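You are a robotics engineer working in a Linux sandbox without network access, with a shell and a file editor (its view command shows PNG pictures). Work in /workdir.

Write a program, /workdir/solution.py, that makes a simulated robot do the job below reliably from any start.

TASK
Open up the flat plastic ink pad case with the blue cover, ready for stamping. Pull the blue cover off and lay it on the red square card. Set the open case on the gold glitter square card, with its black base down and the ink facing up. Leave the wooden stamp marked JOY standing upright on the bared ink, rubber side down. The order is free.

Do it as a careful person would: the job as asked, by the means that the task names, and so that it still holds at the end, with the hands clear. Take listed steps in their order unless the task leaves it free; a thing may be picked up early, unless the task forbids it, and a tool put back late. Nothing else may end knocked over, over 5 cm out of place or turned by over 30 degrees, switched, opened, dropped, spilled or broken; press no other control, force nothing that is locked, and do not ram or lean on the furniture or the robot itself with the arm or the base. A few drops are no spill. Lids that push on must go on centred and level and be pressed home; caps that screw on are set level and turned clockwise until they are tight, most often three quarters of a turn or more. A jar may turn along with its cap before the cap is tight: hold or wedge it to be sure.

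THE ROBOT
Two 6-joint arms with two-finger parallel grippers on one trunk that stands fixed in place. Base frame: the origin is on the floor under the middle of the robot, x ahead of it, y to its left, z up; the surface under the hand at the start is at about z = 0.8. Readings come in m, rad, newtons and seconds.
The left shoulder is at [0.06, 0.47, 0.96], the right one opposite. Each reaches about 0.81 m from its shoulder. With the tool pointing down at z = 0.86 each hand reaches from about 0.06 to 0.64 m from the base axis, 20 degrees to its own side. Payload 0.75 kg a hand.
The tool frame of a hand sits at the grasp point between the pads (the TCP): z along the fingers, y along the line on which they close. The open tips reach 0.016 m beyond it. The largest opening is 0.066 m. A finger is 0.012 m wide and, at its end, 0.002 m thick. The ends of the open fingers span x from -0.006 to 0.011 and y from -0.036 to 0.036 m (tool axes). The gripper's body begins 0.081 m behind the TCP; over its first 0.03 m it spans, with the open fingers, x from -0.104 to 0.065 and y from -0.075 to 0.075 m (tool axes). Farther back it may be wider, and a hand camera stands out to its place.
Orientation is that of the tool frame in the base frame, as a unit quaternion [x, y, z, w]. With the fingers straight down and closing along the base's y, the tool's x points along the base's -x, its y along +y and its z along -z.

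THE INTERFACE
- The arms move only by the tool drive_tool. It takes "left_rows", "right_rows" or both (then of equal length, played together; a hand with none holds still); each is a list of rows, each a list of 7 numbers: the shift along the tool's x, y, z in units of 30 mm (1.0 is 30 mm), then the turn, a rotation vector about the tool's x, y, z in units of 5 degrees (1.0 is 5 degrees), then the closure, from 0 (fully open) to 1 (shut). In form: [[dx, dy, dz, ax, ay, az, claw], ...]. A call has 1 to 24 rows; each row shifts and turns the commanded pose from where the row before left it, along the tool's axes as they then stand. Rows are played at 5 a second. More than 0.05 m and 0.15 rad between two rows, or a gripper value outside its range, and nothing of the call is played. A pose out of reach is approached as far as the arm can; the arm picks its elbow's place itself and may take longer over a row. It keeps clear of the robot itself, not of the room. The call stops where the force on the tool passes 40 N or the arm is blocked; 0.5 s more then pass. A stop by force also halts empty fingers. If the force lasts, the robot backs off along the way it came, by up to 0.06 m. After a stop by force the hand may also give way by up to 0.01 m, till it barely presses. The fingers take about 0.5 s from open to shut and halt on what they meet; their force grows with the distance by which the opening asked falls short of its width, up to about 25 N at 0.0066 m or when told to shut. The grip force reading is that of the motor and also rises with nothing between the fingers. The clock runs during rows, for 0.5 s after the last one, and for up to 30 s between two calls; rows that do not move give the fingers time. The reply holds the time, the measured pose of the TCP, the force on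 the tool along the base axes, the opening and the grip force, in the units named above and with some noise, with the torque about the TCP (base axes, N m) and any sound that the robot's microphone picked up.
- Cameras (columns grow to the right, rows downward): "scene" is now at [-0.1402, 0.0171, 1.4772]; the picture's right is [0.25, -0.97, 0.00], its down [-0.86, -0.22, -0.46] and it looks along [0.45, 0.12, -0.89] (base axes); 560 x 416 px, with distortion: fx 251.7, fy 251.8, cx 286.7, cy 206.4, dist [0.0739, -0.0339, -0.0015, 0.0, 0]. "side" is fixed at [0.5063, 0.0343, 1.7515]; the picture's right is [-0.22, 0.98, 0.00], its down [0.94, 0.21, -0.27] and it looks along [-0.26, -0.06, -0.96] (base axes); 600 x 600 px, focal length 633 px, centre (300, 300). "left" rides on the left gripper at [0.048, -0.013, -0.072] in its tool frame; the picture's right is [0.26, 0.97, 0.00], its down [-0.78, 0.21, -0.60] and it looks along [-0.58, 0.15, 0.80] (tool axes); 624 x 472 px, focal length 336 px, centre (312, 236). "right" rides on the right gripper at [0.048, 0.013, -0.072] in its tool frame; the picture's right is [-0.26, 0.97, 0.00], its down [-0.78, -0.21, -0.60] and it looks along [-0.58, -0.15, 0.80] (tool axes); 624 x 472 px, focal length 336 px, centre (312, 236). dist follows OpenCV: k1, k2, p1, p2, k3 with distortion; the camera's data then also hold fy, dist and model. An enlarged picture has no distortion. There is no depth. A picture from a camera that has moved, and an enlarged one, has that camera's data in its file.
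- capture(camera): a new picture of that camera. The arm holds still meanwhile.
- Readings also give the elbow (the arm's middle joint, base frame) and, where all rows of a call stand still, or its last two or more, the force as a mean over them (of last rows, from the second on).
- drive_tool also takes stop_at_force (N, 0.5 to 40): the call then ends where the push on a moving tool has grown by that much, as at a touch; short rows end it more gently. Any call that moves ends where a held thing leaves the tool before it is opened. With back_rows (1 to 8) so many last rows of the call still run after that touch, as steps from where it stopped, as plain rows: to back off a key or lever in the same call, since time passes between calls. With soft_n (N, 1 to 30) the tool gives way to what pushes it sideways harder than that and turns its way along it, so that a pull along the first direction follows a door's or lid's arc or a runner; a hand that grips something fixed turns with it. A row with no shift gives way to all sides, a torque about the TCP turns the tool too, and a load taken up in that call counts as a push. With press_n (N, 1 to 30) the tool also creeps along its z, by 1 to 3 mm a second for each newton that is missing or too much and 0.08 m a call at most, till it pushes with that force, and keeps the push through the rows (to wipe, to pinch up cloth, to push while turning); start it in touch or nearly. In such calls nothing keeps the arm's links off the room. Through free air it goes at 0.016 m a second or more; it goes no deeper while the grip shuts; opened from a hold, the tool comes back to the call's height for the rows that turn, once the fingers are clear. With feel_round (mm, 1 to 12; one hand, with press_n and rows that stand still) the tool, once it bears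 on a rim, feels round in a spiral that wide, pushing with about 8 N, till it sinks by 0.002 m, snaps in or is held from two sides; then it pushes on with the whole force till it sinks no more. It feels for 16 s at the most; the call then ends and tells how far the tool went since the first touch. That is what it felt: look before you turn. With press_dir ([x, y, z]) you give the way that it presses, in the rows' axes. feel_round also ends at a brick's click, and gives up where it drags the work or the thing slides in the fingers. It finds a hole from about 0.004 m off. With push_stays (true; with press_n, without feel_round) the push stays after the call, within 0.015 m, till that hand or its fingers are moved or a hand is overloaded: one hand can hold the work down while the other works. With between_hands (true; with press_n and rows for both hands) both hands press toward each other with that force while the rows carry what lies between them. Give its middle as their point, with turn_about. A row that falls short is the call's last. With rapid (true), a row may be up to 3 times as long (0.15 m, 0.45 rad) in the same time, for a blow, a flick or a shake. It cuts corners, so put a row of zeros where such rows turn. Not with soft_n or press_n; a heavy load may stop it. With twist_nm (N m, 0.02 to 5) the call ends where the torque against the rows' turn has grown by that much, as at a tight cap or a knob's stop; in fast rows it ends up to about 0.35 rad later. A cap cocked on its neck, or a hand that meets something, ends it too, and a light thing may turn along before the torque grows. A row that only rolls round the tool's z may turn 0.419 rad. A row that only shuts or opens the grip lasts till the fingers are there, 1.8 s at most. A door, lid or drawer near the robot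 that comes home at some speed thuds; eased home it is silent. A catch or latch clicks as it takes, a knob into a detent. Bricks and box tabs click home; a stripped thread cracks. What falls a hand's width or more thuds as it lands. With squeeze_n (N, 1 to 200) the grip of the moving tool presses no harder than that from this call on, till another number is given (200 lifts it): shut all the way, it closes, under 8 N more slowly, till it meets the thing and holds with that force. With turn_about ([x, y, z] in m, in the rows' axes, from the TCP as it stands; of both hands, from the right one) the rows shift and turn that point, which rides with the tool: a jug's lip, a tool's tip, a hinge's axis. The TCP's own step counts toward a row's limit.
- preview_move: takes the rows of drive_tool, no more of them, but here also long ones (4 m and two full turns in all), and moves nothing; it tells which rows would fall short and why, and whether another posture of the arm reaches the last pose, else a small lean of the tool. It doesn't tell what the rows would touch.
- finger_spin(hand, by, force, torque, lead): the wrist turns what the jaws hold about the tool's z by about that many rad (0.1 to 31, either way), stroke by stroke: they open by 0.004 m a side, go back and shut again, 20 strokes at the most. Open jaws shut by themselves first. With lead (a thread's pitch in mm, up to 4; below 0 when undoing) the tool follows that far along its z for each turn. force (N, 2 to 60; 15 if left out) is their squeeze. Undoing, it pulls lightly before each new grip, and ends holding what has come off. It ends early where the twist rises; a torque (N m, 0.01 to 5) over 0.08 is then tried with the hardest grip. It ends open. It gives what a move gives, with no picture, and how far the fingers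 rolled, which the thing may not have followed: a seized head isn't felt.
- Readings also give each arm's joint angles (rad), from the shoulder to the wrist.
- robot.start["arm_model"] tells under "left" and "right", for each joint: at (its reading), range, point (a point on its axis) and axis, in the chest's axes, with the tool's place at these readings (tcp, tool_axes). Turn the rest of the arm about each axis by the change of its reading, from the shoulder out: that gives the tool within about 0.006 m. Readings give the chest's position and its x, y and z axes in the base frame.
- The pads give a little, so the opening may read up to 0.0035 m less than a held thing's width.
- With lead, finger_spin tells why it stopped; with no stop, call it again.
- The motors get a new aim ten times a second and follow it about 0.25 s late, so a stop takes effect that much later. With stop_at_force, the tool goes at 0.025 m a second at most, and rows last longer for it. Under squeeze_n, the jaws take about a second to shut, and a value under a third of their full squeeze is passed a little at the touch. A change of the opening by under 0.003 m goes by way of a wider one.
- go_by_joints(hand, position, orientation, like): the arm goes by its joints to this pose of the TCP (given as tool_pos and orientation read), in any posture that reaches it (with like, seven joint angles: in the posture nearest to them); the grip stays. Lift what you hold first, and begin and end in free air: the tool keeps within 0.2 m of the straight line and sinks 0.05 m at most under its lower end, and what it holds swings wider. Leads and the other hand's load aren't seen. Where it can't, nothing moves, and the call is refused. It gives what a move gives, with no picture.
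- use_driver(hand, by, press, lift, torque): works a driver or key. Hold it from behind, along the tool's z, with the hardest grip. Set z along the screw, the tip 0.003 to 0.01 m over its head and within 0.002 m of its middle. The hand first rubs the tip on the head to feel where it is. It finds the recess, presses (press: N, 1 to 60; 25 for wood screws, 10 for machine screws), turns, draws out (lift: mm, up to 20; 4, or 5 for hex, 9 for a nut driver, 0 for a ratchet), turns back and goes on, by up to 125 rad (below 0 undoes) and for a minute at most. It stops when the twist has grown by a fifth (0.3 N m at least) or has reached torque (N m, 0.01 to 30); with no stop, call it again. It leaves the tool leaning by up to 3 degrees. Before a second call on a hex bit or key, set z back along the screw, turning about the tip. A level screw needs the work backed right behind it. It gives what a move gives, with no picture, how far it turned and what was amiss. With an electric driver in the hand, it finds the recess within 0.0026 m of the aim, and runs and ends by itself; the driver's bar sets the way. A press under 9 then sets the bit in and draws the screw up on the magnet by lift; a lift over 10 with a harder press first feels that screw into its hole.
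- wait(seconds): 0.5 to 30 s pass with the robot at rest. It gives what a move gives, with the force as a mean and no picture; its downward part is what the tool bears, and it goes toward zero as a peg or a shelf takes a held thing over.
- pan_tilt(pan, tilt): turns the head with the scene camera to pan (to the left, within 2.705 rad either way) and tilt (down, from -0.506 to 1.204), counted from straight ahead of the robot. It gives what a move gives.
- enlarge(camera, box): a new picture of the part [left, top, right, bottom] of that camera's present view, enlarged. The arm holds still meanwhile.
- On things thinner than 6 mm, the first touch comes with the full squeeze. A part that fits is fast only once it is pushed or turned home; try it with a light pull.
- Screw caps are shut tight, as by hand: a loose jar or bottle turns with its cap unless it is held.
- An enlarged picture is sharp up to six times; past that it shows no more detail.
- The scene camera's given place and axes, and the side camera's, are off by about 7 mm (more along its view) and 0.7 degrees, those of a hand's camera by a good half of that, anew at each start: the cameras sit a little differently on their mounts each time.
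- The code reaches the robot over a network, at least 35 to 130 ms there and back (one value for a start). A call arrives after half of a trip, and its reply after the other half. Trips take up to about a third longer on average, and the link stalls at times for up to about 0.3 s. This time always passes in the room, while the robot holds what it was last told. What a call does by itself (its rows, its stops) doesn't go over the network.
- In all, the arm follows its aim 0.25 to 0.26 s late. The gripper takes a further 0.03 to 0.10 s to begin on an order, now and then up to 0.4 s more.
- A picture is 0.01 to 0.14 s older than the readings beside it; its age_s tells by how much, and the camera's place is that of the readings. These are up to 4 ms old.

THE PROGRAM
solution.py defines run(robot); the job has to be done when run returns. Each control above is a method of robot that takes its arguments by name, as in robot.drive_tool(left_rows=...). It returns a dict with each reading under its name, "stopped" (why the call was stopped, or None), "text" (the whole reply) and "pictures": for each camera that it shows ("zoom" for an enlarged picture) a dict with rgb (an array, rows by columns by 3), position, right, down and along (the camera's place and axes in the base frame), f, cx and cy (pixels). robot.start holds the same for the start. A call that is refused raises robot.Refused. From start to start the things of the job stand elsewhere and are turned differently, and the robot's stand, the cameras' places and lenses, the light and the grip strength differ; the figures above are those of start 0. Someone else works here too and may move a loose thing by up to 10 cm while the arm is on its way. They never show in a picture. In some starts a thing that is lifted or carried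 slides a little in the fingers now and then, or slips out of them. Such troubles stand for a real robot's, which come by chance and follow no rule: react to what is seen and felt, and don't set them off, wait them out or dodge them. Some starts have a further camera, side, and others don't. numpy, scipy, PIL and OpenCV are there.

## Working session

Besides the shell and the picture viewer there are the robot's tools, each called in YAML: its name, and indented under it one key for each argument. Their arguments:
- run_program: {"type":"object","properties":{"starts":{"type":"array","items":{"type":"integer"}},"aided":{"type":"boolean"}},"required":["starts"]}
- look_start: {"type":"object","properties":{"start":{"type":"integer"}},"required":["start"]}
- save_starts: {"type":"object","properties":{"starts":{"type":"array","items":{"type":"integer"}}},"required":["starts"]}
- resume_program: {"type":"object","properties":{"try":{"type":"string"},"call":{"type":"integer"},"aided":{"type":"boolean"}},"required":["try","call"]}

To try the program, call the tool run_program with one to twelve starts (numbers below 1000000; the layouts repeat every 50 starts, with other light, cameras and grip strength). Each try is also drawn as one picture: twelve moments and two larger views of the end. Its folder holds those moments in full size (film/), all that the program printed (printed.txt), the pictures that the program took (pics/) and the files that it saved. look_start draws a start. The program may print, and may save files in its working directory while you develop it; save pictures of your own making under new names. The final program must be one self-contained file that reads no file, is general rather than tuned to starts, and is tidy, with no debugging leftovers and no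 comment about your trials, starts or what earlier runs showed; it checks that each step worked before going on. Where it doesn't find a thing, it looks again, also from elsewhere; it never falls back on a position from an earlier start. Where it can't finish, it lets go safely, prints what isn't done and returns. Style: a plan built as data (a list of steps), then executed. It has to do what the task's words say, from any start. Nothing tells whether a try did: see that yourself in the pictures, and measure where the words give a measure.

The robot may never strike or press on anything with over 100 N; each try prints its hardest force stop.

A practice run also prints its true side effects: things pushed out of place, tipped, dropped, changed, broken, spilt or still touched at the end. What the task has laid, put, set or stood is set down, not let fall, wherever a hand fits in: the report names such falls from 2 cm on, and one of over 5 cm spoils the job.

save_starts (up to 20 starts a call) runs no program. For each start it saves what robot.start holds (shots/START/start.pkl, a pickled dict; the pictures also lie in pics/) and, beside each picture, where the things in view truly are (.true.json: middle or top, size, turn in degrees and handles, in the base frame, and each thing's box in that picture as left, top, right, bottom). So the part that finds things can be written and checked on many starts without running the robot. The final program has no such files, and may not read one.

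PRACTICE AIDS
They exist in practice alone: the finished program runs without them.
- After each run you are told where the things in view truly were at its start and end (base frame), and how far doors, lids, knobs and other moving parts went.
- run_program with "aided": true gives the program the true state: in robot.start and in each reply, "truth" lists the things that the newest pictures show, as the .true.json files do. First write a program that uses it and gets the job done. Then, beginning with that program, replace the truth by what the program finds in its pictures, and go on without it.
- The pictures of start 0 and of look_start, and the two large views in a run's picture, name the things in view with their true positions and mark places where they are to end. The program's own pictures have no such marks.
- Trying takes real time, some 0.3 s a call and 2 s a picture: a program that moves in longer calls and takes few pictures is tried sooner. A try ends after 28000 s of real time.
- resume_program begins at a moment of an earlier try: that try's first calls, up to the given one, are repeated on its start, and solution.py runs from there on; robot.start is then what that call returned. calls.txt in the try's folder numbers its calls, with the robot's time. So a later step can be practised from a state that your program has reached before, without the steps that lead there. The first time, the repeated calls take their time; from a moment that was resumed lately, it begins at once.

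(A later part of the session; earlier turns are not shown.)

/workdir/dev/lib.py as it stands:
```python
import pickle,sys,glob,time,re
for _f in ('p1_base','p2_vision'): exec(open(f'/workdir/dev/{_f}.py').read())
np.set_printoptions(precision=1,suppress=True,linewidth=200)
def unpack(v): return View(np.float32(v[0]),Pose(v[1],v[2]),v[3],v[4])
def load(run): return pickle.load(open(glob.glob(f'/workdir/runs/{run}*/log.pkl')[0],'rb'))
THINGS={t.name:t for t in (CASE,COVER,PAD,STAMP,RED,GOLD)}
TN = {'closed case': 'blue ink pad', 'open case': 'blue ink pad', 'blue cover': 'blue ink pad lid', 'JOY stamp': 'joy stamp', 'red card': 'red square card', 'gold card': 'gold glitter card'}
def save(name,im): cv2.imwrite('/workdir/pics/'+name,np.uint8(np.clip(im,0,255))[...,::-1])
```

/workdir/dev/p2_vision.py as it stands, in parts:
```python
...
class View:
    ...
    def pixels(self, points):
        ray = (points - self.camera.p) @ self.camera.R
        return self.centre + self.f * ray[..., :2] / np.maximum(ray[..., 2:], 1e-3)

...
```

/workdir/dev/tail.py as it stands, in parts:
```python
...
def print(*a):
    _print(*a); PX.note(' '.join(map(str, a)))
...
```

run_program:
  starts: [8,9,10,11,12,13,14,15]
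  aided: true

```text
start 8: the program ran to its end; ended at 280 s after 198 calls; force stops 0; side effects: none; picture: runs/017_start8/film.png
truly, at the start (base frame, m): blue ink pad middle [0.42, 0.07, 0.807], turned -90.0 degrees; red square card middle [0.336, 0.29, 0.8], turned 132.0 degrees; gold glitter card middle [0.377, -0.091, 0.8], turned -54.0 degrees; joy stamp middle [0.423, -0.256, 0.813], turned 120.0 degrees; blue ink pad lid middle [0.42, 0.07, 0.812], turned -90.0 degrees; teal sparkle pen middle [0.477, -0.314, 0.806], turned 92.0 degrees; teal pen cap middle [0.479, -0.37, 0.806], turned 92.0 degrees; silver sparkle pen middle [0.514, -0.318, 0.806], turned 95.0 degrees; silver pen cap middle [0.519, -0.374, 0.806], turned 95.0 degrees; gold sparkle pen middle [0.551, -0.322, 0.806], turned 98.0 degrees; gold pen cap middle [0.558, -0.377, 0.806], turned 98.0 degrees; medium snowflake die middle [0.495, -0.475, 0.8], turned -90.0 degrees; small acrylic block middle [0.562, 0.042, 0.809], turned -75.0 degrees; wax picker middle [0.585, -0.297, 0.804], turned -3.0 degrees; medium silver snowflake middle [0.577, 0.053, 0.804], turned -88.0 degrees; fine-tip glue bottle middle [0.614, 0.022, 0.816], turned -5.0 degrees
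truly, at the end (base frame, m): blue ink pad middle [0.38, -0.094, 0.807], turned -55.0 degrees; red square card middle [0.338, 0.288, 0.8], turned 131.0 degrees; gold glitter card middle [0.377, -0.091, 0.8], turned -54.0 degrees; joy stamp middle [0.384, -0.093, 0.827], turned 125.0 degrees; blue ink pad lid middle [0.337, 0.288, 0.806], turned -140.0 degrees; teal sparkle pen middle [0.477, -0.314, 0.806], turned 92.0 degrees; teal pen cap middle [0.479, -0.37, 0.806], turned 92.0 degrees; silver sparkle pen middle [0.514, -0.318, 0.806], turned 95.0 degrees; large acrylic block middle [0.505, 0.325, 0.806], turned -82.0 degrees; silver pen cap middle [0.519, -0.374, 0.806], turned 95.0 degrees; gold sparkle pen middle [0.551, -0.322, 0.806], turned 98.0 degrees; gold pen cap middle [0.558, -0.377, 0.806], turned 98.0 degrees; medium snowflake die middle [0.495, -0.475, 0.8], turned -90.0 degrees; white background card middle [0.52, 0.45, 0.8], turned -94.0 degrees; wax picker middle [0.585, -0.297, 0.804], turned -3.0 degrees; cream note card middle [0.605, 0.325, 0.8], turned -87.0 degrees
Step: bring the closed case within reach of both hands
Step: pull the blue cover off
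Trouble: the right hand has not got the closed case
Step: pull the blue cover off
Step: lay the cover on the red card
Step: set the open case on the gold card
Step: stand the JOY stamp on the ink
Trouble: the right hand does not see the JOY stamp
Step: stand the JOY stamp on the ink
All done.
RESULT blue ink pad lid [-1.  0.  6.] yaw -1 tilt 0
RESULT blue ink pad [ 3. -3.  7.] yaw -1 tilt 0
RESULT joy stamp [ 4.  1. 20.] yaw 0 tilt 0

start 9: the program ran to its end; ended at 185 s after 144 calls; force stops 0; side effects: none; picture: runs/017_start9/film.png
truly, at the start (base frame, m): blue ink pad middle [0.47, 0.02, 0.807], turned -90.0 degrees; red square card middle [0.387, 0.16, 0.8], turned 67.0 degrees; gold glitter card middle [0.385, -0.11, 0.8], turned 81.0 degrees; joy stamp middle [0.415, -0.257, 0.813], turned -61.0 degrees; teal sparkle pen middle [0.527, -0.365, 0.806], turned 92.0 degrees; silver sparkle pen middle [0.564, -0.368, 0.806], turned 95.0 degrees; teal pen cap middle [0.529, -0.42, 0.806], turned 92.0 degrees; gold sparkle pen middle [0.601, -0.372, 0.806], turned 98.0 degrees; silver pen cap middle [0.569, -0.424, 0.806], turned 95.0 degrees; blue ink pad lid middle [0.47, 0.02, 0.812], turned -90.0 degrees; wax picker middle [0.635, -0.347, 0.804], turned -3.0 degrees; gold pen cap middle [0.608, -0.427, 0.806], turned 98.0 degrees; medium snowflake die middle [0.545, -0.525, 0.8], turned -90.0 degrees; small acrylic block middle [0.612, -0.008, 0.809], turned -75.0 degrees; large acrylic block middle [0.555, 0.275, 0.806], turned -82.0 degrees; medium silver snowflake middle [0.627, 0.002, 0.804], turned -88.0 degrees
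truly, at the end (base frame, m): blue ink pad middle [0.379, -0.11, 0.807], turned -98.0 degrees; red square card middle [0.387, 0.16, 0.8], turned 67.0 degrees; gold glitter card middle [0.381, -0.11, 0.8], turned 82.0 degrees; joy stamp middle [0.383, -0.108, 0.827], turned -98.0 degrees; teal sparkle pen middle [0.527, -0.365, 0.806], turned 92.0 degrees; teal pen cap middle [0.529, -0.42, 0.806], turned 92.0 degrees; silver sparkle pen middle [0.564, -0.368, 0.806], turned 95.0 degrees; blue ink pad lid middle [0.386, 0.16, 0.806], turned -112.0 degrees; large acrylic block middle [0.555, 0.275, 0.806], turned -82.0 degrees; silver pen cap middle [0.569, -0.424, 0.806], turned 95.0 degrees; white background card middle [0.57, 0.4, 0.8], turned -94.0 degrees; gold sparkle pen middle [0.601, -0.372, 0.806], turned 98.0 degrees; red stopper pin middle [0.598, -0.245, 0.802], turned -165.0 degrees; gold pen cap middle [0.608, -0.427, 0.806], turned 98.0 degrees; wax picker middle [0.635, -0.347, 0.804], turned -3.0 degrees; medium snowflake die middle [0.545, -0.525, 0.8], turned -90.0 degrees
Step: pull the blue cover off
Step: lay the cover on the red card
Step: set the open case on the gold card
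Step: stand the JOY stamp on the ink
Trouble: the JOY stamp has been moved
Step: stand the JOY stamp on the ink
All done.
RESULT blue ink pad lid [-1.  0.  6.] yaw 1 tilt 0
RESULT blue ink pad [-2.  0.  7.] yaw 0 tilt 0
RESULT joy stamp [ 4.  2. 20.] yaw 0 tilt 0

start 10: the program ran to its end; ended at 200 s after 167 calls; force stops 1, the hardest at 40 N; side effects: none; picture: runs/017_start10/film.png
truly, at the start (base frame, m): blue ink pad middle [0.47, 0.02, 0.807], turned -90.0 degrees; red square card middle [0.38, 0.19, 0.8], turned -29.0 degrees; gold glitter card middle [0.405, -0.108, 0.8], turned -79.0 degrees; joy stamp middle [0.358, -0.284, 0.813], turned -105.0 degrees; blue ink pad lid middle [0.47, 0.02, 0.812], turned -90.0 degrees; small acrylic block middle [0.612, -0.008, 0.809], turned -75.0 degrees; medium silver snowflake middle [0.627, 0.002, 0.804], turned -88.0 degrees; teal sparkle pen middle [0.527, -0.365, 0.806], turned 92.0 degrees; large acrylic block middle [0.555, 0.275, 0.806], turned -82.0 degrees; glue nozzle middle [0.667, 0.012, 0.816], turned -5.0 degrees; fine-tip glue bottle middle [0.664, -0.028, 0.816], turned -5.0 degrees; silver sparkle pen middle [0.564, -0.368, 0.806], turned 95.0 degrees; small silver snowflake middle [0.669, 0.033, 0.804], turned -67.0 degrees; white card panel middle [0.668, -0.005, 0.804], turned -129.0 degrees; teal pen cap middle [0.529, -0.42, 0.806], turned 92.0 degrees; grid paper pad middle [0.674, -0.011, 0.802], turned -90.0 degrees
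truly, at the end (base frame, m): blue ink pad middle [0.406, -0.107, 0.807], turned -80.0 degrees; red square card middle [0.377, 0.191, 0.8], turned -29.0 degrees; gold glitter card middle [0.403, -0.108, 0.8], turned -79.0 degrees; joy stamp middle [0.404, -0.108, 0.827], turned -80.0 degrees; teal sparkle pen middle [0.527, -0.365, 0.806], turned 92.0 degrees; blue ink pad lid middle [0.377, 0.19, 0.806], turned -118.0 degrees; teal pen cap middle [0.529, -0.42, 0.806], turned 92.0 degrees; silver sparkle pen middle [0.564, -0.368, 0.806], turned 95.0 degrees; large acrylic block middle [0.555, 0.275, 0.806], turned -82.0 degrees; silver pen cap middle [0.569, -0.424, 0.806], turned 95.0 degrees; white background card middle [0.57, 0.4, 0.8], turned -94.0 degrees; gold sparkle pen middle [0.601, -0.372, 0.806], turned 98.0 degrees; red stopper pin middle [0.598, -0.245, 0.802], turned -165.0 degrees; gold pen cap middle [0.608, -0.427, 0.806], turned 98.0 degrees; wax picker middle [0.635, -0.347, 0.804], turned -3.0 degrees; medium snowflake die middle [0.545, -0.525, 0.8], turned -90.0 degrees
Step: pull the blue cover off
Trouble: stopped in row 1 (right hand): the force on the tool passed its limit at 40 N (the readings are from after the stop); the commanded pose is now the measured one
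Step: lay the cover on the red card
Step: set the open case on the gold card
Step: stand the JOY stamp on the ink
All done.
RESULT blue ink pad lid [ 0. -1.  6.] yaw 1 tilt 0
RESULT blue ink pad [3. 1. 7.] yaw -1 tilt 0
RESULT joy stamp [-2. -1. 20.] yaw 0 tilt 0

start 11: the program ran to its end; ended at 247 s after 190 calls; force stops 0; side effects: none; picture: runs/017_start11/film.png
truly, at the start (base frame, m): blue ink pad middle [0.47, 0.12, 0.807], turned -90.0 degrees; red square card middle [0.346, 0.274, 0.8], turned -42.0 degrees; gold glitter card middle [0.467, -0.097, 0.8], turned 8.0 degrees; joy stamp middle [0.358, -0.058, 0.813], turned 8.0 degrees; blue ink pad lid middle [0.47, 0.12, 0.812], turned -90.0 degrees; small acrylic block middle [0.612, 0.092, 0.809], turned -75.0 degrees; large acrylic block middle [0.555, 0.375, 0.806], turned -82.0 degrees; medium silver snowflake middle [0.627, 0.102, 0.804], turned -88.0 degrees; teal sparkle pen middle [0.527, -0.265, 0.806], turned 92.0 degrees; glue nozzle middle [0.667, 0.112, 0.816], turned -5.0 degrees; small silver snowflake middle [0.669, 0.133, 0.804], turned -67.0 degrees; fine-tip glue bottle middle [0.664, 0.072, 0.816], turned -5.0 degrees; white card panel middle [0.668, 0.095, 0.804], turned -129.0 degrees; grid paper pad middle [0.674, 0.089, 0.802], turned -90.0 degrees; silver sparkle pen middle [0.564, -0.268, 0.806], turned 95.0 degrees; teal pen cap middle [0.529, -0.32, 0.806], turned 92.0 degrees
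truly, at the end (base frame, m): blue ink pad middle [0.464, -0.099, 0.807], turned -83.0 degrees; red square card middle [0.347, 0.273, 0.8], turned -42.0 degrees; gold glitter card middle [0.467, -0.097, 0.8], turned 8.0 degrees; joy stamp middle [0.463, -0.095, 0.827], turned -81.0 degrees; blue ink pad lid middle [0.339, 0.272, 0.806], turned -132.0 degrees; teal pen cap middle [0.529, -0.32, 0.806], turned 92.0 degrees; teal sparkle pen middle [0.527, -0.265, 0.806], turned 92.0 degrees; large acrylic block middle [0.555, 0.375, 0.806], turned -82.0 degrees; silver pen cap middle [0.569, -0.324, 0.806], turned 95.0 degrees; medium snowflake die middle [0.545, -0.425, 0.8], turned -90.0 degrees; silver sparkle pen middle [0.564, -0.268, 0.806], turned 95.0 degrees; gold pen cap middle [0.608, -0.327, 0.806], turned 98.0 degrees; gold sparkle pen middle [0.601, -0.272, 0.806], turned 98.0 degrees; white background card middle [0.57, 0.5, 0.8], turned -94.0 degrees; wax picker middle [0.635, -0.247, 0.804], turned -3.0 degrees; cream note card middle [0.655, 0.375, 0.8], turned -87.0 degrees
Step: bring the closed case within reach of both hands
Step: pull the blue cover off
Step: lay the cover on the red card
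Step: set the open case on the gold card
Trouble: stopped in row 4 (right hand): the held thing left the tool; the commanded pose is now the measured one; the open case has left the right hand
Step: set the open case on the gold card
Step: stand the JOY stamp on the ink
All done.
RESULT blue ink pad lid [-8. -1.  6.] yaw 0 tilt 0
RESULT blue ink pad [-3. -2.  7.] yaw -1 tilt 0
RESULT joy stamp [-1.  4. 20.] yaw 2 tilt 0

start 12: the program ran to its end; ended at 333 s after 245 calls; force stops 0; side effects: none; picture: runs/017_start12/film.png
truly, at the start (base frame, m): blue ink pad middle [0.42, 0.07, 0.807], turned -90.0 degrees; red square card middle [0.391, 0.248, 0.8], turned -125.0 degrees; gold glitter card middle [0.369, -0.055, 0.8], turned -40.0 degrees; joy stamp middle [0.339, -0.16, 0.813], turned -151.0 degrees; blue ink pad lid middle [0.42, 0.07, 0.812], turned -90.0 degrees; small acrylic block middle [0.562, 0.042, 0.809], turned -75.0 degrees; medium silver snowflake middle [0.577, 0.053, 0.804], turned -88.0 degrees; fine-tip glue bottle middle [0.614, 0.022, 0.816], turned -5.0 degrees; glue nozzle middle [0.617, 0.062, 0.816], turned -5.0 degrees; white card panel middle [0.618, 0.045, 0.804], turned -129.0 degrees; small silver snowflake middle [0.619, 0.083, 0.804], turned -67.0 degrees; grid paper pad middle [0.624, 0.039, 0.802], turned -90.0 degrees; large silver snowflake middle [0.634, 0.016, 0.804], turned -33.0 degrees; large acrylic block middle [0.505, 0.325, 0.806], turned -82.0 degrees; teal sparkle pen middle [0.477, -0.314, 0.806], turned 92.0 degrees; silver sparkle pen middle [0.514, -0.318, 0.806], turned 95.0 degrees
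truly, at the end (base frame, m): blue ink pad middle [0.364, -0.053, 0.807], turned -41.0 degrees; red square card middle [0.391, 0.248, 0.8], turned -125.0 degrees; gold glitter card middle [0.364, -0.057, 0.8], turned -40.0 degrees; joy stamp middle [0.365, -0.052, 0.827], turned 139.0 degrees; teal sparkle pen middle [0.477, -0.314, 0.806], turned 92.0 degrees; blue ink pad lid middle [0.389, 0.247, 0.806], turned -125.0 degrees; teal pen cap middle [0.479, -0.37, 0.806], turned 92.0 degrees; silver sparkle pen middle [0.514, -0.318, 0.806], turned 95.0 degrees; large acrylic block middle [0.505, 0.325, 0.806], turned -82.0 degrees; silver pen cap middle [0.519, -0.374, 0.806], turned 95.0 degrees; gold sparkle pen middle [0.551, -0.322, 0.806], turned 98.0 degrees; gold pen cap middle [0.558, -0.377, 0.806], turned 98.0 degrees; medium snowflake die middle [0.495, -0.475, 0.8], turned -90.0 degrees; white background card middle [0.52, 0.45, 0.8], turned -94.0 degrees; wax picker middle [0.585, -0.297, 0.804], turned -3.0 degrees; red stopper pin middle [0.548, -0.195, 0.802], turned -165.0 degrees
Step: bring the closed case within reach of both hands
Trouble: stopped in row 4 (left hand): the held thing left the tool; the commanded pose is now the measured one; the closed case has left the left hand
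Step: bring the closed case within reach of both hands
Trouble: stopped in row 4 (left hand): the held thing left the tool; the commanded pose is now the measured one; the closed case has left the left hand
Step: bring the closed case within reach of both hands
Step: pull the blue cover off
Step: lay the cover on the red card
Step: set the open case on the gold card
Trouble: stopped in row 10 (right hand): the held thing left the tool; the commanded pose is now the measured one; the open case has left the right hand
Step: set the open case on the gold card
Trouble: the right hand does not see the open case
Step: set the open case on the gold card
Step: stand the JOY stamp on the ink
All done.
RESULT blue ink pad lid [-2. -1.  6.] yaw 0 tilt 0
RESULT blue ink pad [0. 4. 7.] yaw -1 tilt 0
RESULT joy stamp [ 1.  1. 20.] yaw 0 tilt 0

start 13: the program ran to its end; ended at 198 s after 158 calls; force stops 0; side effects: none; picture: runs/017_start13/film.png
truly, at the start (base frame, m): blue ink pad middle [0.47, 0.07, 0.807], turned -90.0 degrees; red square card middle [0.392, 0.265, 0.8], turned -5.0 degrees; gold glitter card middle [0.333, -0.076, 0.8], turned -84.0 degrees; joy stamp middle [0.442, -0.28, 0.813], turned -139.0 degrees; blue ink pad lid middle [0.47, 0.07, 0.812], turned -90.0 degrees; teal sparkle pen middle [0.527, -0.314, 0.806], turned 92.0 degrees; silver sparkle pen middle [0.564, -0.318, 0.806], turned 95.0 degrees; teal pen cap middle [0.529, -0.37, 0.806], turned 92.0 degrees; silver pen cap middle [0.569, -0.374, 0.806], turned 95.0 degrees; gold sparkle pen middle [0.601, -0.322, 0.806], turned 98.0 degrees; gold pen cap middle [0.608, -0.377, 0.806], turned 98.0 degrees; wax picker middle [0.635, -0.297, 0.804], turned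 -3.0 degrees; medium snowflake die middle [0.545, -0.475, 0.8], turned -90.0 degrees; small acrylic block middle [0.612, 0.042, 0.809], turned -75.0 degrees; medium silver snowflake middle [0.627, 0.053, 0.804], turned -88.0 degrees; glue nozzle middle [0.667, 0.062, 0.816], turned -5.0 degrees
truly, at the end (base frame, m): blue ink pad middle [0.327, -0.076, 0.807], turned -83.0 degrees; red square card middle [0.392, 0.265, 0.8], turned -5.0 degrees; gold glitter card middle [0.331, -0.076, 0.8], turned -84.0 degrees; joy stamp middle [0.325, -0.076, 0.827], turned -82.0 degrees; blue ink pad lid middle [0.394, 0.263, 0.806], turned -95.0 degrees; teal sparkle pen middle [0.527, -0.314, 0.806], turned 92.0 degrees; teal pen cap middle [0.529, -0.37, 0.806], turned 92.0 degrees; silver sparkle pen middle [0.564, -0.318, 0.806], turned 95.0 degrees; large acrylic block middle [0.555, 0.325, 0.806], turned -82.0 degrees; silver pen cap middle [0.569, -0.374, 0.806], turned 95.0 degrees; gold sparkle pen middle [0.601, -0.322, 0.806], turned 98.0 degrees; medium snowflake die middle [0.545, -0.475, 0.8], turned -90.0 degrees; gold pen cap middle [0.608, -0.377, 0.806], turned 98.0 degrees; white background card middle [0.57, 0.45, 0.8], turned -94.0 degrees; wax picker middle [0.635, -0.297, 0.804], turned -3.0 degrees; cream note card middle [0.655, 0.325, 0.8], turned -87.0 degrees
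Step: bring the closed case within reach of both hands
Step: pull the blue cover off
Step: lay the cover on the red card
Step: set the open case on the gold card
Step: stand the JOY stamp on the ink
All done.
RESULT blue ink pad lid [ 2. -2.  6.] yaw 0 tilt 0
RESULT blue ink pad [-4.  0.  7.] yaw 1 tilt 0
RESULT joy stamp [-2.  0. 20.] yaw 1 tilt 0

start 14: the program ran to its end; ended at 188 s after 139 calls; force stops 0; side effects: none; picture: runs/017_start14/film.png
truly, at the start (base frame, m): blue ink pad middle [0.42, 0.07, 0.807], turned -90.0 degrees; red square card middle [0.396, 0.251, 0.8], turned -76.0 degrees; gold glitter card middle [0.277, -0.028, 0.8], turned -142.0 degrees; joy stamp middle [0.443, -0.155, 0.813], turned -98.0 degrees; blue ink pad lid middle [0.42, 0.07, 0.812], turned -90.0 degrees; small acrylic block middle [0.562, 0.042, 0.809], turned -75.0 degrees; medium silver snowflake middle [0.577, 0.053, 0.804], turned -88.0 degrees; glue nozzle middle [0.617, 0.062, 0.816], turned -5.0 degrees; fine-tip glue bottle middle [0.614, 0.022, 0.816], turned -5.0 degrees; small silver snowflake middle [0.619, 0.083, 0.804], turned -67.0 degrees; white card panel middle [0.618, 0.045, 0.804], turned -129.0 degrees; grid paper pad middle [0.624, 0.039, 0.802], turned -90.0 degrees; large acrylic block middle [0.505, 0.325, 0.806], turned -82.0 degrees; large silver snowflake middle [0.634, 0.016, 0.804], turned -33.0 degrees; teal sparkle pen middle [0.477, -0.314, 0.806], turned 92.0 degrees; silver sparkle pen middle [0.514, -0.318, 0.806], turned 95.0 degrees
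truly, at the end (base frame, m): blue ink pad middle [0.276, -0.031, 0.807], turned -140.0 degrees; red square card middle [0.395, 0.251, 0.8], turned -76.0 degrees; gold glitter card middle [0.274, -0.025, 0.8], turned -142.0 degrees; joy stamp middle [0.277, -0.035, 0.827], turned -140.0 degrees; teal sparkle pen middle [0.477, -0.314, 0.806], turned 92.0 degrees; teal pen cap middle [0.479, -0.37, 0.806], turned 92.0 degrees; blue ink pad lid middle [0.399, 0.25, 0.806], turned -75.0 degrees; silver sparkle pen middle [0.514, -0.318, 0.806], turned 95.0 degrees; large acrylic block middle [0.505, 0.325, 0.806], turned -82.0 degrees; silver pen cap middle [0.519, -0.374, 0.806], turned 95.0 degrees; gold sparkle pen middle [0.551, -0.322, 0.806], turned 98.0 degrees; gold pen cap middle [0.558, -0.377, 0.806], turned 98.0 degrees; medium snowflake die middle [0.495, -0.475, 0.8], turned -90.0 degrees; white background card middle [0.52, 0.45, 0.8], turned -94.0 degrees; wax picker middle [0.585, -0.297, 0.804], turned -3.0 degrees; red stopper pin middle [0.548, -0.195, 0.802], turned -165.0 degrees
truly, parts that move: die press crank turns from 0 (shut) to 1440 (open) degrees: 0 at the start, 0 to 0 on the way, 0 at the end
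Step: pull the blue cover off
Step: lay the cover on the red card
Step: set the open case on the gold card
Step: stand the JOY stamp on the ink
All done.
RESULT blue ink pad lid [ 4. -1.  6.] yaw 1 tilt 0
RESULT blue ink pad [ 2. -6.  7.] yaw 2 tilt 0
RESULT joy stamp [ 1. -4. 20.] yaw 0 tilt 0

start 15: the program ran to its end; ended at 543 s after 308 calls; force stops 0; side effects: stamp joy tipped; picture: runs/017_start15/film.png
truly, at the start (base frame, m): blue ink pad middle [0.42, 0.07, 0.807], turned -90.0 degrees; red square card middle [0.374, 0.21, 0.8], turned -142.0 degrees; gold glitter card middle [0.357, -0.046, 0.8], turned 103.0 degrees; joy stamp middle [0.387, -0.207, 0.813], turned 9.0 degrees; blue ink pad lid middle [0.42, 0.07, 0.812], turned -90.0 degrees; small acrylic block middle [0.562, 0.042, 0.809], turned -75.0 degrees; teal sparkle pen middle [0.477, -0.315, 0.806], turned 92.0 degrees; medium silver snowflake middle [0.577, 0.052, 0.804], turned -88.0 degrees; silver sparkle pen middle [0.514, -0.318, 0.806], turned 95.0 degrees; teal pen cap middle [0.479, -0.37, 0.806], turned 92.0 degrees; large acrylic block middle [0.505, 0.325, 0.806], turned -82.0 degrees; glue nozzle middle [0.617, 0.062, 0.816], turned -5.0 degrees; fine-tip glue bottle middle [0.614, 0.022, 0.816], turned -5.0 degrees; small silver snowflake middle [0.619, 0.083, 0.804], turned -67.0 degrees; gold sparkle pen middle [0.551, -0.322, 0.806], turned 98.0 degrees; silver pen cap middle [0.519, -0.374, 0.806], turned 95.0 degrees
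truly, at the end (base frame, m): blue ink pad middle [0.357, -0.047, 0.807], turned -80.0 degrees; red square card middle [0.374, 0.21, 0.8], turned -142.0 degrees; gold glitter card middle [0.355, -0.046, 0.8], turned 103.0 degrees; joy stamp middle [0.385, -0.16, 0.815], turned -4.0 degrees; teal sparkle pen middle [0.477, -0.315, 0.806], turned 92.0 degrees; teal pen cap middle [0.479, -0.37, 0.806], turned 92.0 degrees; large acrylic block middle [0.507, 0.325, 0.806], turned -82.0 degrees; silver sparkle pen middle [0.514, -0.318, 0.806], turned 95.0 degrees; blue ink pad lid middle [0.376, 0.208, 0.806], turned -142.0 degrees; silver pen cap middle [0.519, -0.374, 0.806], turned 95.0 degrees; gold sparkle pen middle [0.551, -0.322, 0.806], turned 98.0 degrees; gold pen cap middle [0.558, -0.377, 0.806], turned 98.0 degrees; medium snowflake die middle [0.495, -0.475, 0.8], turned -90.0 degrees; white background card middle [0.52, 0.45, 0.8], turned -94.0 degrees; wax picker middle [0.585, -0.297, 0.804], turned -3.0 degrees; red stopper pin middle [0.548, -0.195, 0.802], turned -165.0 degrees
Step: bring the closed case within reach of both hands
Trouble: the closed case has left the left hand
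Step: pull the blue cover off
Trouble: the right hand has not got the closed case
Step: bring the closed case within reach of both hands
Step: pull the blue cover off
Step: lay the cover on the red card
Step: set the open case on the gold card
Trouble: stopped in row 4 (right hand): the held thing left the tool; the commanded pose is now the measured one; the open case has left the right hand
Step: set the open case on the gold card
Step: stand the JOY stamp on the ink
Trouble: the right hand does not see the JOY stamp
Step: stand the JOY stamp on the ink
Trouble: no hand gets the JOY stamp to its place
Step: stand the JOY stamp on the ink
Trouble: no hand gets the JOY stamp to its place
Step: stand the JOY stamp on the ink
Trouble: no hand gets the JOY stamp to its place
Step: stand the JOY stamp on the ink
Trouble: no hand gets the JOY stamp to its place
Step: stand the JOY stamp on the ink
Trouble: no hand gets the JOY stamp to its place
Step: stand the JOY stamp on the ink
Trouble: the right hand does not see the JOY stamp
Not done: stand the JOY stamp on the ink
RESULT blue ink pad lid [ 2. -2.  6.] yaw 0 tilt 0
RESULT blue ink pad [ 2. -1.  7.] yaw -3 tilt 0
RESULT joy stamp [  28. -113.    8.] yaw -14 tilt 90
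```

```bash
cd /workdir; T() { grep -E "^ *[0-9]+ " runs/$1/trace.txt | awk -v a=$2 -v b=$3 '$1>=a && $1<=b' | grep -v "HEAD red\|HEAD gold" | cut -c1-${4:-150}; }; N=$(grep "stand the JOY" runs/017_start15/trace.txt | head -1 | awk '{print $1}'); T 017_start15 $N $((N+30)); echo; for s in 8 15; do N=$(grep "has not got" runs/017_start$s/trace.txt | head -1 | awk '{print $1}'); T 017_start$s $((N-10)) $((N+1)); echo; done;  N=$(grep "Trouble: stopped" runs/017_start10/trace.txt | head -1 | awk '{print $1}'); T 017_start10 $((N-28)) $((N+6))
```

```text
187 HEAD JOY stamp [ 387.2 -199.6  800. ] yaw 8.6 tilt [ 0. -0.] | true [387, -207, 813] y9 t0
187 HEAD open case [359.3 -43.5 800. ] yaw 100.7 tilt [ 0. -0.] | true [357, -47, 807] y-80 t0
187 HEAD blue cover [378.7 208.8 800. ] yaw 38.2 tilt [0. 0.] | true [376, 208, 806] y-142 t0
187 Step: stand the JOY stamp on the ink
188   r 24 rows -> [ 379.2 -272.2  963.4] op 66.1 F [-6.5 -5.3  1.2] | other z 1033.7 op 66.1 
189   r 24 rows -> [ 368.8 -207.5  897.3] op 66.1 F [ 7.5 13.2 -3.4] | other z 1033.7 op 66.1 
190   r  3 rows -> [ 367.  -201.9  889.7] op 66.1 F [ 7.  12.  -4.5] | other z 1033.7 op 66.1 
191 SEE r JOY stamp [ 391.6 -196.8  800.9] yaw 10.0 tilt [ 1.  -0.9] | off [14.5  2.5  0.9] | true [387, -207, 813] y9 t0
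192   r  4 rows -> [ 382.8 -200.6  855. ] op 48.3 F [-8.9 -7.7  4.1] | other z 1033.7 op 66.1 
193   r  1 rows -> [ 384.1 -200.   852.9] op 48.3 F [-8.8 -7.2  5.1] | other z 1033.7 op 66.1 
194   r  1 rows -> [ 384.8 -199.8  851.1] op 48.3 F [-8.  -6.5  4.8] | other z 1033.7 op 66.1 
195 SEE r JOY stamp [ 391.8 -196.7  800.3] yaw 8.9 tilt [-0.1  0.7] | off [-1.4  2.2 -1. ] | true [387, -207, 813] y9 t0
196   r  2 rows -> [ 382.5 -195.4  835.2] op 48.3 F [-5.  -7.3  4.6] | other z 1033.7 op 66.1 
197   r  1 rows -> [ 382.9 -194.7  833. ] op 48.3 F [-6.4 -5.7  5.3] | other z 1033.7 op 66.1 
198   r  1 rows -> [ 383.9 -193.8  831. ] op 48.3 F [-3.7 -1.6  4.2] | other z 1033.7 op 66.1 
199   r  1 rows -> [ 384.8 -194.   830.3] op 48.3 F [0.5 3.7 4.5] | other z 1033.7 op 66.1 
200   r  1 rows -> [ 384.9 -194.1  828.2] op 48.3 F [1.2 2.7 4.9] | other z 1033.7 op 66.1 
201 SEE r JOY stamp [ 391.  -194.6  800.8] yaw 9.3 tilt [ 1.8 -0.6] | off [-0.7  1.5  0.5] | true [387, -207, 813] y9 t0
202   r  3 rows -> [ 385.  -193.6  828. ] op 29.0 F [0.6 2.4 6.1] | other z 1033.7 op 66.1 
203   r  3 rows -> [ 384.6 -192.6  859.6] op 22.7 F [ 0.7 -1.4 -9.6] | other z 1033.7 op 66.1 
204 SEE r JOY stamp None | off None | true [391, -182, 822] y6 t47
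204 Trouble: the right hand does not see the JOY stamp
205   r  1 rows -> [ 384.1 -193.1  860. ] op 0.0 F [-0.7 -2.  -1.3] | other z 1033.7 op 66.1 t: 295.4
206   r  3 rows -> [ 384.2 -193.5  860.1] op 65.8 F [-1.5 -3.8 -0.7] | other z 1033.7 op 66.1 
207   r  5 rows -> [ 361.1 -198.   928.8] op 65.8 F [ 2.  -2.1 -9.5] | other z 1033.7 op 66.1 
208   r 24 rows -> [ 378.4 -273.9  986. ] op 65.8 F [ 0.2  1.  -8.3] | other z 1033.7 op 66.1 
209   r 18 rows -> [ 389.  -332.  1030.6] op 65.8 F [14.6  2.5  4. ] | other z 1033.7 op 66.1 
214 HEAD open case [359.2 -43.5 800. ] yaw 100.9 tilt [0. 0.] | true [357, -47, 807] y-80 t0
214 HEAD blue cover [378.8 208.8 800. ] yaw 38.2 tilt [0. 0.] | true [376, 208, 806] y-142 t0

 49   r 15 rows -> [360.7  -1.2 879.8] op 66.0 F [-10.2 -13.2   3. ] | other z 918.1 op 66.0 
 50 SEE r closed case [354.2  11.3 799.4] yaw 89.4 tilt [1.8 0. ] | off [-4.8 -8.2 -0.6] | true [356, 16, 807] y-91 t0
 51   r  4 rows -> [359.3  -6.3 841.9] op 66.0 F [2.6 3.1 7.1] | other z 918.2 op 66.0 
 52   r  1 rows -> [358.6  -7.1 838.7] op 66.0 F [3.5 1.9 5.3] | other z 918.2 op 66.0 
 53 SEE r closed case [356.7  12.3 799.6] yaw 89.7 tilt [ 0.5 -0.3] | off [-0.   0.9  0.3] | true [356, 16, 807] y-91 t0
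 54   r  3 rows -> [358.5  -5.2 816.9] op 66.0 F [ 0.3 -1.8 11.5] | other z 918.5 op 66.0 
 55   r  1 rows -> [358.9  -4.9 816.9] op 66.0 F [-2.7 -5.7 15. ] | other z 918.5 op 66.0 
 56   r  1 rows -> [359.3  -5.  816.8] op 66.0 F [-2.2 -8.8 17.4] | other z 918.6 op 66.0 
 57   r  1 rows -> [359.3  -5.1 816.7] op 66.0 F [ 4.2 -0.7 12.2] | other z 918.7 op 66.0 
 58 SEE r closed case [357.4  13.2 800.6] yaw 89.7 tilt [0.2 0. ] | off [0.3 1.1 1.1] | true [356, 16, 807] y-91 t0
 59   r  3 rows -> [359.3  -5.1 816.7] op 60.1 F [-3.6 -4.4  9.9] | other z 919.2 op 66.0 
 59 Trouble: the right hand has not got the closed case
 60   l  8 rows -> [ 387.   331.  1031.8] op 66.0 F [-0.2 -1.  -7.7] | other z 816.7 op 59.6 

 34 SEE r closed case [413.5  67.4 784. ] yaw 91.9 tilt [-3.5  3.7] | off [  4.7  -0.2 -16. ] | true [416, 70, 807] y-92 t0
 35   r  5 rows -> [410.5  56.3 829. ] op 66.1 F [-6.3 -8.6  4. ] | other z 909.5 op 65.5 
 36   r  1 rows -> [410.9  57.9 828.1] op 66.1 F [1.9 1.5 5.6] | other z 909.6 op 65.5 
 37   r  1 rows -> [409.8  58.1 823.9] op 66.1 F [ -7.8 -11.2   3.9] | other z 909.7 op 65.5 
 38 SEE r closed case [409.1  73.3 786.6] yaw 88.3 tilt [-0.1 -0.1] | off [-0.1 -0.4  1.5] | true [416, 70, 807] y-92 t0
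 39   r  2 rows -> [407.7  56.3 803.6] op 66.1 F [ 5.   5.1 10.5] | other z 909.8 op 65.5 
 40   r  1 rows -> [407.7  56.3 803.5] op 66.1 F [-0.8 -3.  13.4] | other z 909.9 op 65.5 
 41   r  1 rows -> [407.8  56.5 803.6] op 66.1 F [-3.3 -5.6 17.1] | other z 909.9 op 65.5 
 42   r  1 rows -> [407.8  56.6 803.5] op 66.1 F [-7.  -9.7 10.9] | other z 909.9 op 65.5 
 43 SEE r closed case [408.3  73.8 786.6] yaw 88.5 tilt [0.4 0.1] | off [-0.7  0.5 -0. ] | true [416, 70, 807] y-92 t0
 44   r  3 rows -> [405.8  57.1 803.1] op 60.5 F [ 1.8  0.6 15.8] | other z 910.6 op 65.5 
 44 Trouble: the right hand has not got the closed case
 45   l  7 rows -> [ 387.9  331.1 1035.4] op 65.5 F [ 0.4 -0.9 -7.9] | other z 803.1 op 52.8 

 16 SEE r closed case [469.2  18.3 794. ] yaw 92.3 tilt [0.3 0.7] | off [-0.1 -1.6 -6. ] | true [470, 20, 807] y-90 t0
 17   r  4 rows -> [469.5   2.7 837.3] op 65.9 F [-2.4 -2.8  4.2] | other z 910.9 op 65.9 
 18   r  1 rows -> [469.    2.1 831.2] op 65.9 F [-11.8 -10.    4.2] | other z 911.0 op 65.9 
 19 SEE r closed case [469.5  19.1 795.3] yaw 89.5 tilt [0. 0.] | off [-1.2 -0.   1.2] | true [470, 20, 807] y-90 t0
 20   r  2 rows -> [469.9   1.5 812.8] op 65.4 F [-4.  -5.9 12. ] | other z 911.1 op 65.9 
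 21   r  1 rows -> [470.1   1.7 812.8] op 65.2 F [-16.4 -17.   13.2] | other z 911.4 op 65.9 
 22   r  1 rows -> [470.6   2.2 812.8] op 65.1 F [ -9.6 -10.7  13.7] | other z 911.6 op 65.9 
 23   r  1 rows -> [470.6   2.2 812.7] op 65.1 F [-1.5 -3.2 11.4] | other z 911.7 op 65.9 
 24 SEE r closed case [469.7  19.6 795.5] yaw 89.4 tilt [0.2 0.2] | off [0.2 0.4 0.1] | true [470, 20, 807] y-90 t0
 25   r  3 rows -> [473.    2.  812.5] op 51.9 F [-4.5 -6.2  8.3] | other z 911.9 op 65.9 
 26   r  1 rows -> [473.1   2.1 812.5] op 51.8 F [-8.5 -9.7 12.5] | other z 912.1 op 65.9 
 27   l  5 rows -> [468.6  76.4 842.1] op 65.9 F [-14.   10.8   3.6] | other z 812.5 op 51.8 
 28   l  3 rows -> [468.1  45.3 839.2] op 65.9 F [-15.3  12.3   2.1] | other z 812.5 op 51.8 
 29   l  1 rows -> [469.1  44.8 837.2] op 65.9 F [-15.9  11.8   1.9] | other z 812.5 op 51.8 
 30 SEE l closed case [473.1  21.6 795.3] yaw -90.7 tilt [ 0.7 -1.1] | off [ 3.8  1.7 -0.1] | true [474, 20, 807] y-90 t0
 31   l  2 rows -> [471.1  46.2 825.2] op 65.9 F [-15.3  11.7   2.8] | other z 812.5 op 51.8 
 32   l  1 rows -> [473.6  46.  822.9] op 65.9 F [-16.5  11.7   3.6] | other z 812.5 op 51.8 
 33   l  1 rows -> [473.6  46.1 819.9] op 65.9 F [-13.7  10.6   4.8] | other z 812.6 op 51.8 
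 34 SEE l closed case [473.3  21.2 795.7] yaw -90.9 tilt [0.2 0.7] | off [-0.3  0.4 -0.1] | true [474, 20, 807] y-90 t0
 35   l  3 rows -> [475.2  46.5 820.3] op 51.2 F [-16.7  12.7   4.3] | other z 812.6 op 51.9 
 36   l  1 rows -> [474.9  47.2 822. ] op 51.2 F [-7.3  5.6 -7.9] | other z 812.7 op 51.9 
 37   l  1 rows -> [475.3  47.  823.5] op 51.2 F [-4.8  4.  -9.5] | other z 812.7 op 51.9 
 38   l  1 rows -> [475.1  47.  824.6] op 51.2 F [  5.1  -4.2 -11.4] | other z 812.3 op 51.9 
 39   l  1 rows -> [475.2  47.  825.4] op 51.2 F [ 13.5  -9.5 -13.1] | other z 812.3 op 51.9 
 40   l  1 rows -> [475.1  47.  829.5] op 51.2 F [  2.4  -1.7 -10.8] | other z 812.3 op 51.8 
 41   l  1 rows -> [475.7  45.3 842.6] op 51.2 F [ 0.4  0.2 -8.2] | other z 812.2 op 51.7 
 42   l  1 rows -> [475.4  59.8 847.2] op 51.2 F [ 18.4 -13.3  -4.9] | other z 812.2 op 51.7 
 43   l  5 rows -> [476.9 134.8 847.9] op 51.2 F [ 15.2 -10.5  -6.7] | other z 812.2 op 51.7 
 44   r  3 rows -> [473.2   3.9 812.3] op 58.2 F [-4.3 -3.  -1.9] | other z 848.2 op 51.2 t: 55.2
 44 Trouble: stopped in row 1 (right hand): the force on the tool passed its limit at 40 N (the readings are from after the stop); the commanded pose 
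 45   r  5 rows -> [472.3 -20.3 880.4] op 65.9 F [19.5 16.4 -3. ] | other z 848.2 op 51.2 
 46   r 12 rows -> [ 386.8 -331.4 1035.6] op 65.9 F [15.3  3.2  3.5] | other z 848.1 op 51.2 
 47   l  1 rows -> [476.1 136.8 847.3] op 51.2 F [ 7.9 -2.7 -7.7] | other z 1035.6 op 65.9 
 48 SEE l blue cover [474.  112.3 829.7] yaw -90.4 tilt [ 0.6 -0.5] | off [-0.1  0.4  0.3] | true [475, 112, 839] y-90 t0
 49   l  3 rows -> [476.  136.6 822.8] op 51.2 F [ 3.2 -1.7  5.6] | other z 1035.5 op 65.9 
 50   l  1 rows -> [476.4 137.1 819.1] op 51.2 F [ 3.  -0.9  4.6] | other z 1035.5 op 65.9 
```

```bash
cd /workdir; grep -E "^ *[0-9]+ (HEAD JOY|SEE|Trouble)" runs/017_start15/trace.txt | awk '$1>204' | cut -c1-140 | head -20; cat > dev/tip.py <<'E'
import sys; sys.path.insert(0,'/workdir/dev')
from lib import *
L=load('017_start15'); ims=[]
c=np.array([0.385,-0.16,0.815])
e=[e for e in L if e[0]=='hand' and e[1]==204][0]; a=unpack(e[2]).rgb
e=[e for e in L if e[0]=='head' and len(e[2])>11][0]
for v,m,h in e[2]:
    v=unpack(v); uv=v.pixels(c); s=v.f/np.linalg.norm(v.camera.p-c)*0.055
    if (uv>0).all() and (uv<v.rgb.shape[1::-1]).all():
        M=np.array([[s/236,0,uv[0]-s],[0,s/236,uv[1]-s]]); ims.append(cv2.warpAffine(v.rgb,M,(472,472),flags=cv2.INTER_CUBIC|cv2.WARP_INVERSE_MAP)); print(v.camera.p*1000,v.f,v.rgb.shape)
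save('m.png',np.hstack([a[:,100:572]]+ims[:3]))
E
python dev/tip.py
```

```text
226 HEAD JOY stamp [672.7 419.2 800. ] yaw 80.0 tilt [ 0. -0.] | true [385, -160, 815] y-4 t90
226 Trouble: no hand gets the JOY stamp to its place
243 HEAD JOY stamp [672.6 419.4 800. ] yaw 79.9 tilt [ 0. -0.] | true [385, -160, 815] y-4 t90
243 Trouble: no hand gets the JOY stamp to its place
260 HEAD JOY stamp [672.7 419.4 800. ] yaw 80.1 tilt [ 0. -0.] | true [385, -160, 815] y-4 t90
260 Trouble: no hand gets the JOY stamp to its place
277 HEAD JOY stamp [672.8 419.3 800. ] yaw 79.9 tilt [ 0. -0.] | true [385, -160, 815] y-4 t90
277 Trouble: no hand gets the JOY stamp to its place
294 HEAD JOY stamp [672.8 419.4 800. ] yaw 79.9 tilt [ 0. -0.] | true [385, -160, 815] y-4 t90
294 Trouble: no hand gets the JOY stamp to its place
299 HEAD JOY stamp [ 485.7 -239.   800. ] yaw 120.0 tilt [0. 0.] | true [385, -160, 815] y-4 t90
301 SEE r JOY stamp None | off None | true [385, -160, 815] y-4 t90
301 Trouble: the right hand does not see the JOY stamp
308 HEAD JOY stamp [ 485.7 -239.   800. ] yaw 120.0 tilt [0. 0.] | true [385, -160, 815] y-4 t90Traceback (most recent call last):
  File "/workdir/dev/tip.py", line 6, in <module>
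    e=[e for e in L if e[0]=='head' and len(e[2])>11][0]
      ~~~~~~~~~~~~~~~~~~~~~~~~~~~~~~~~~~~~~~~~~~~~~~~^^^
IndexError: list index out of range
```

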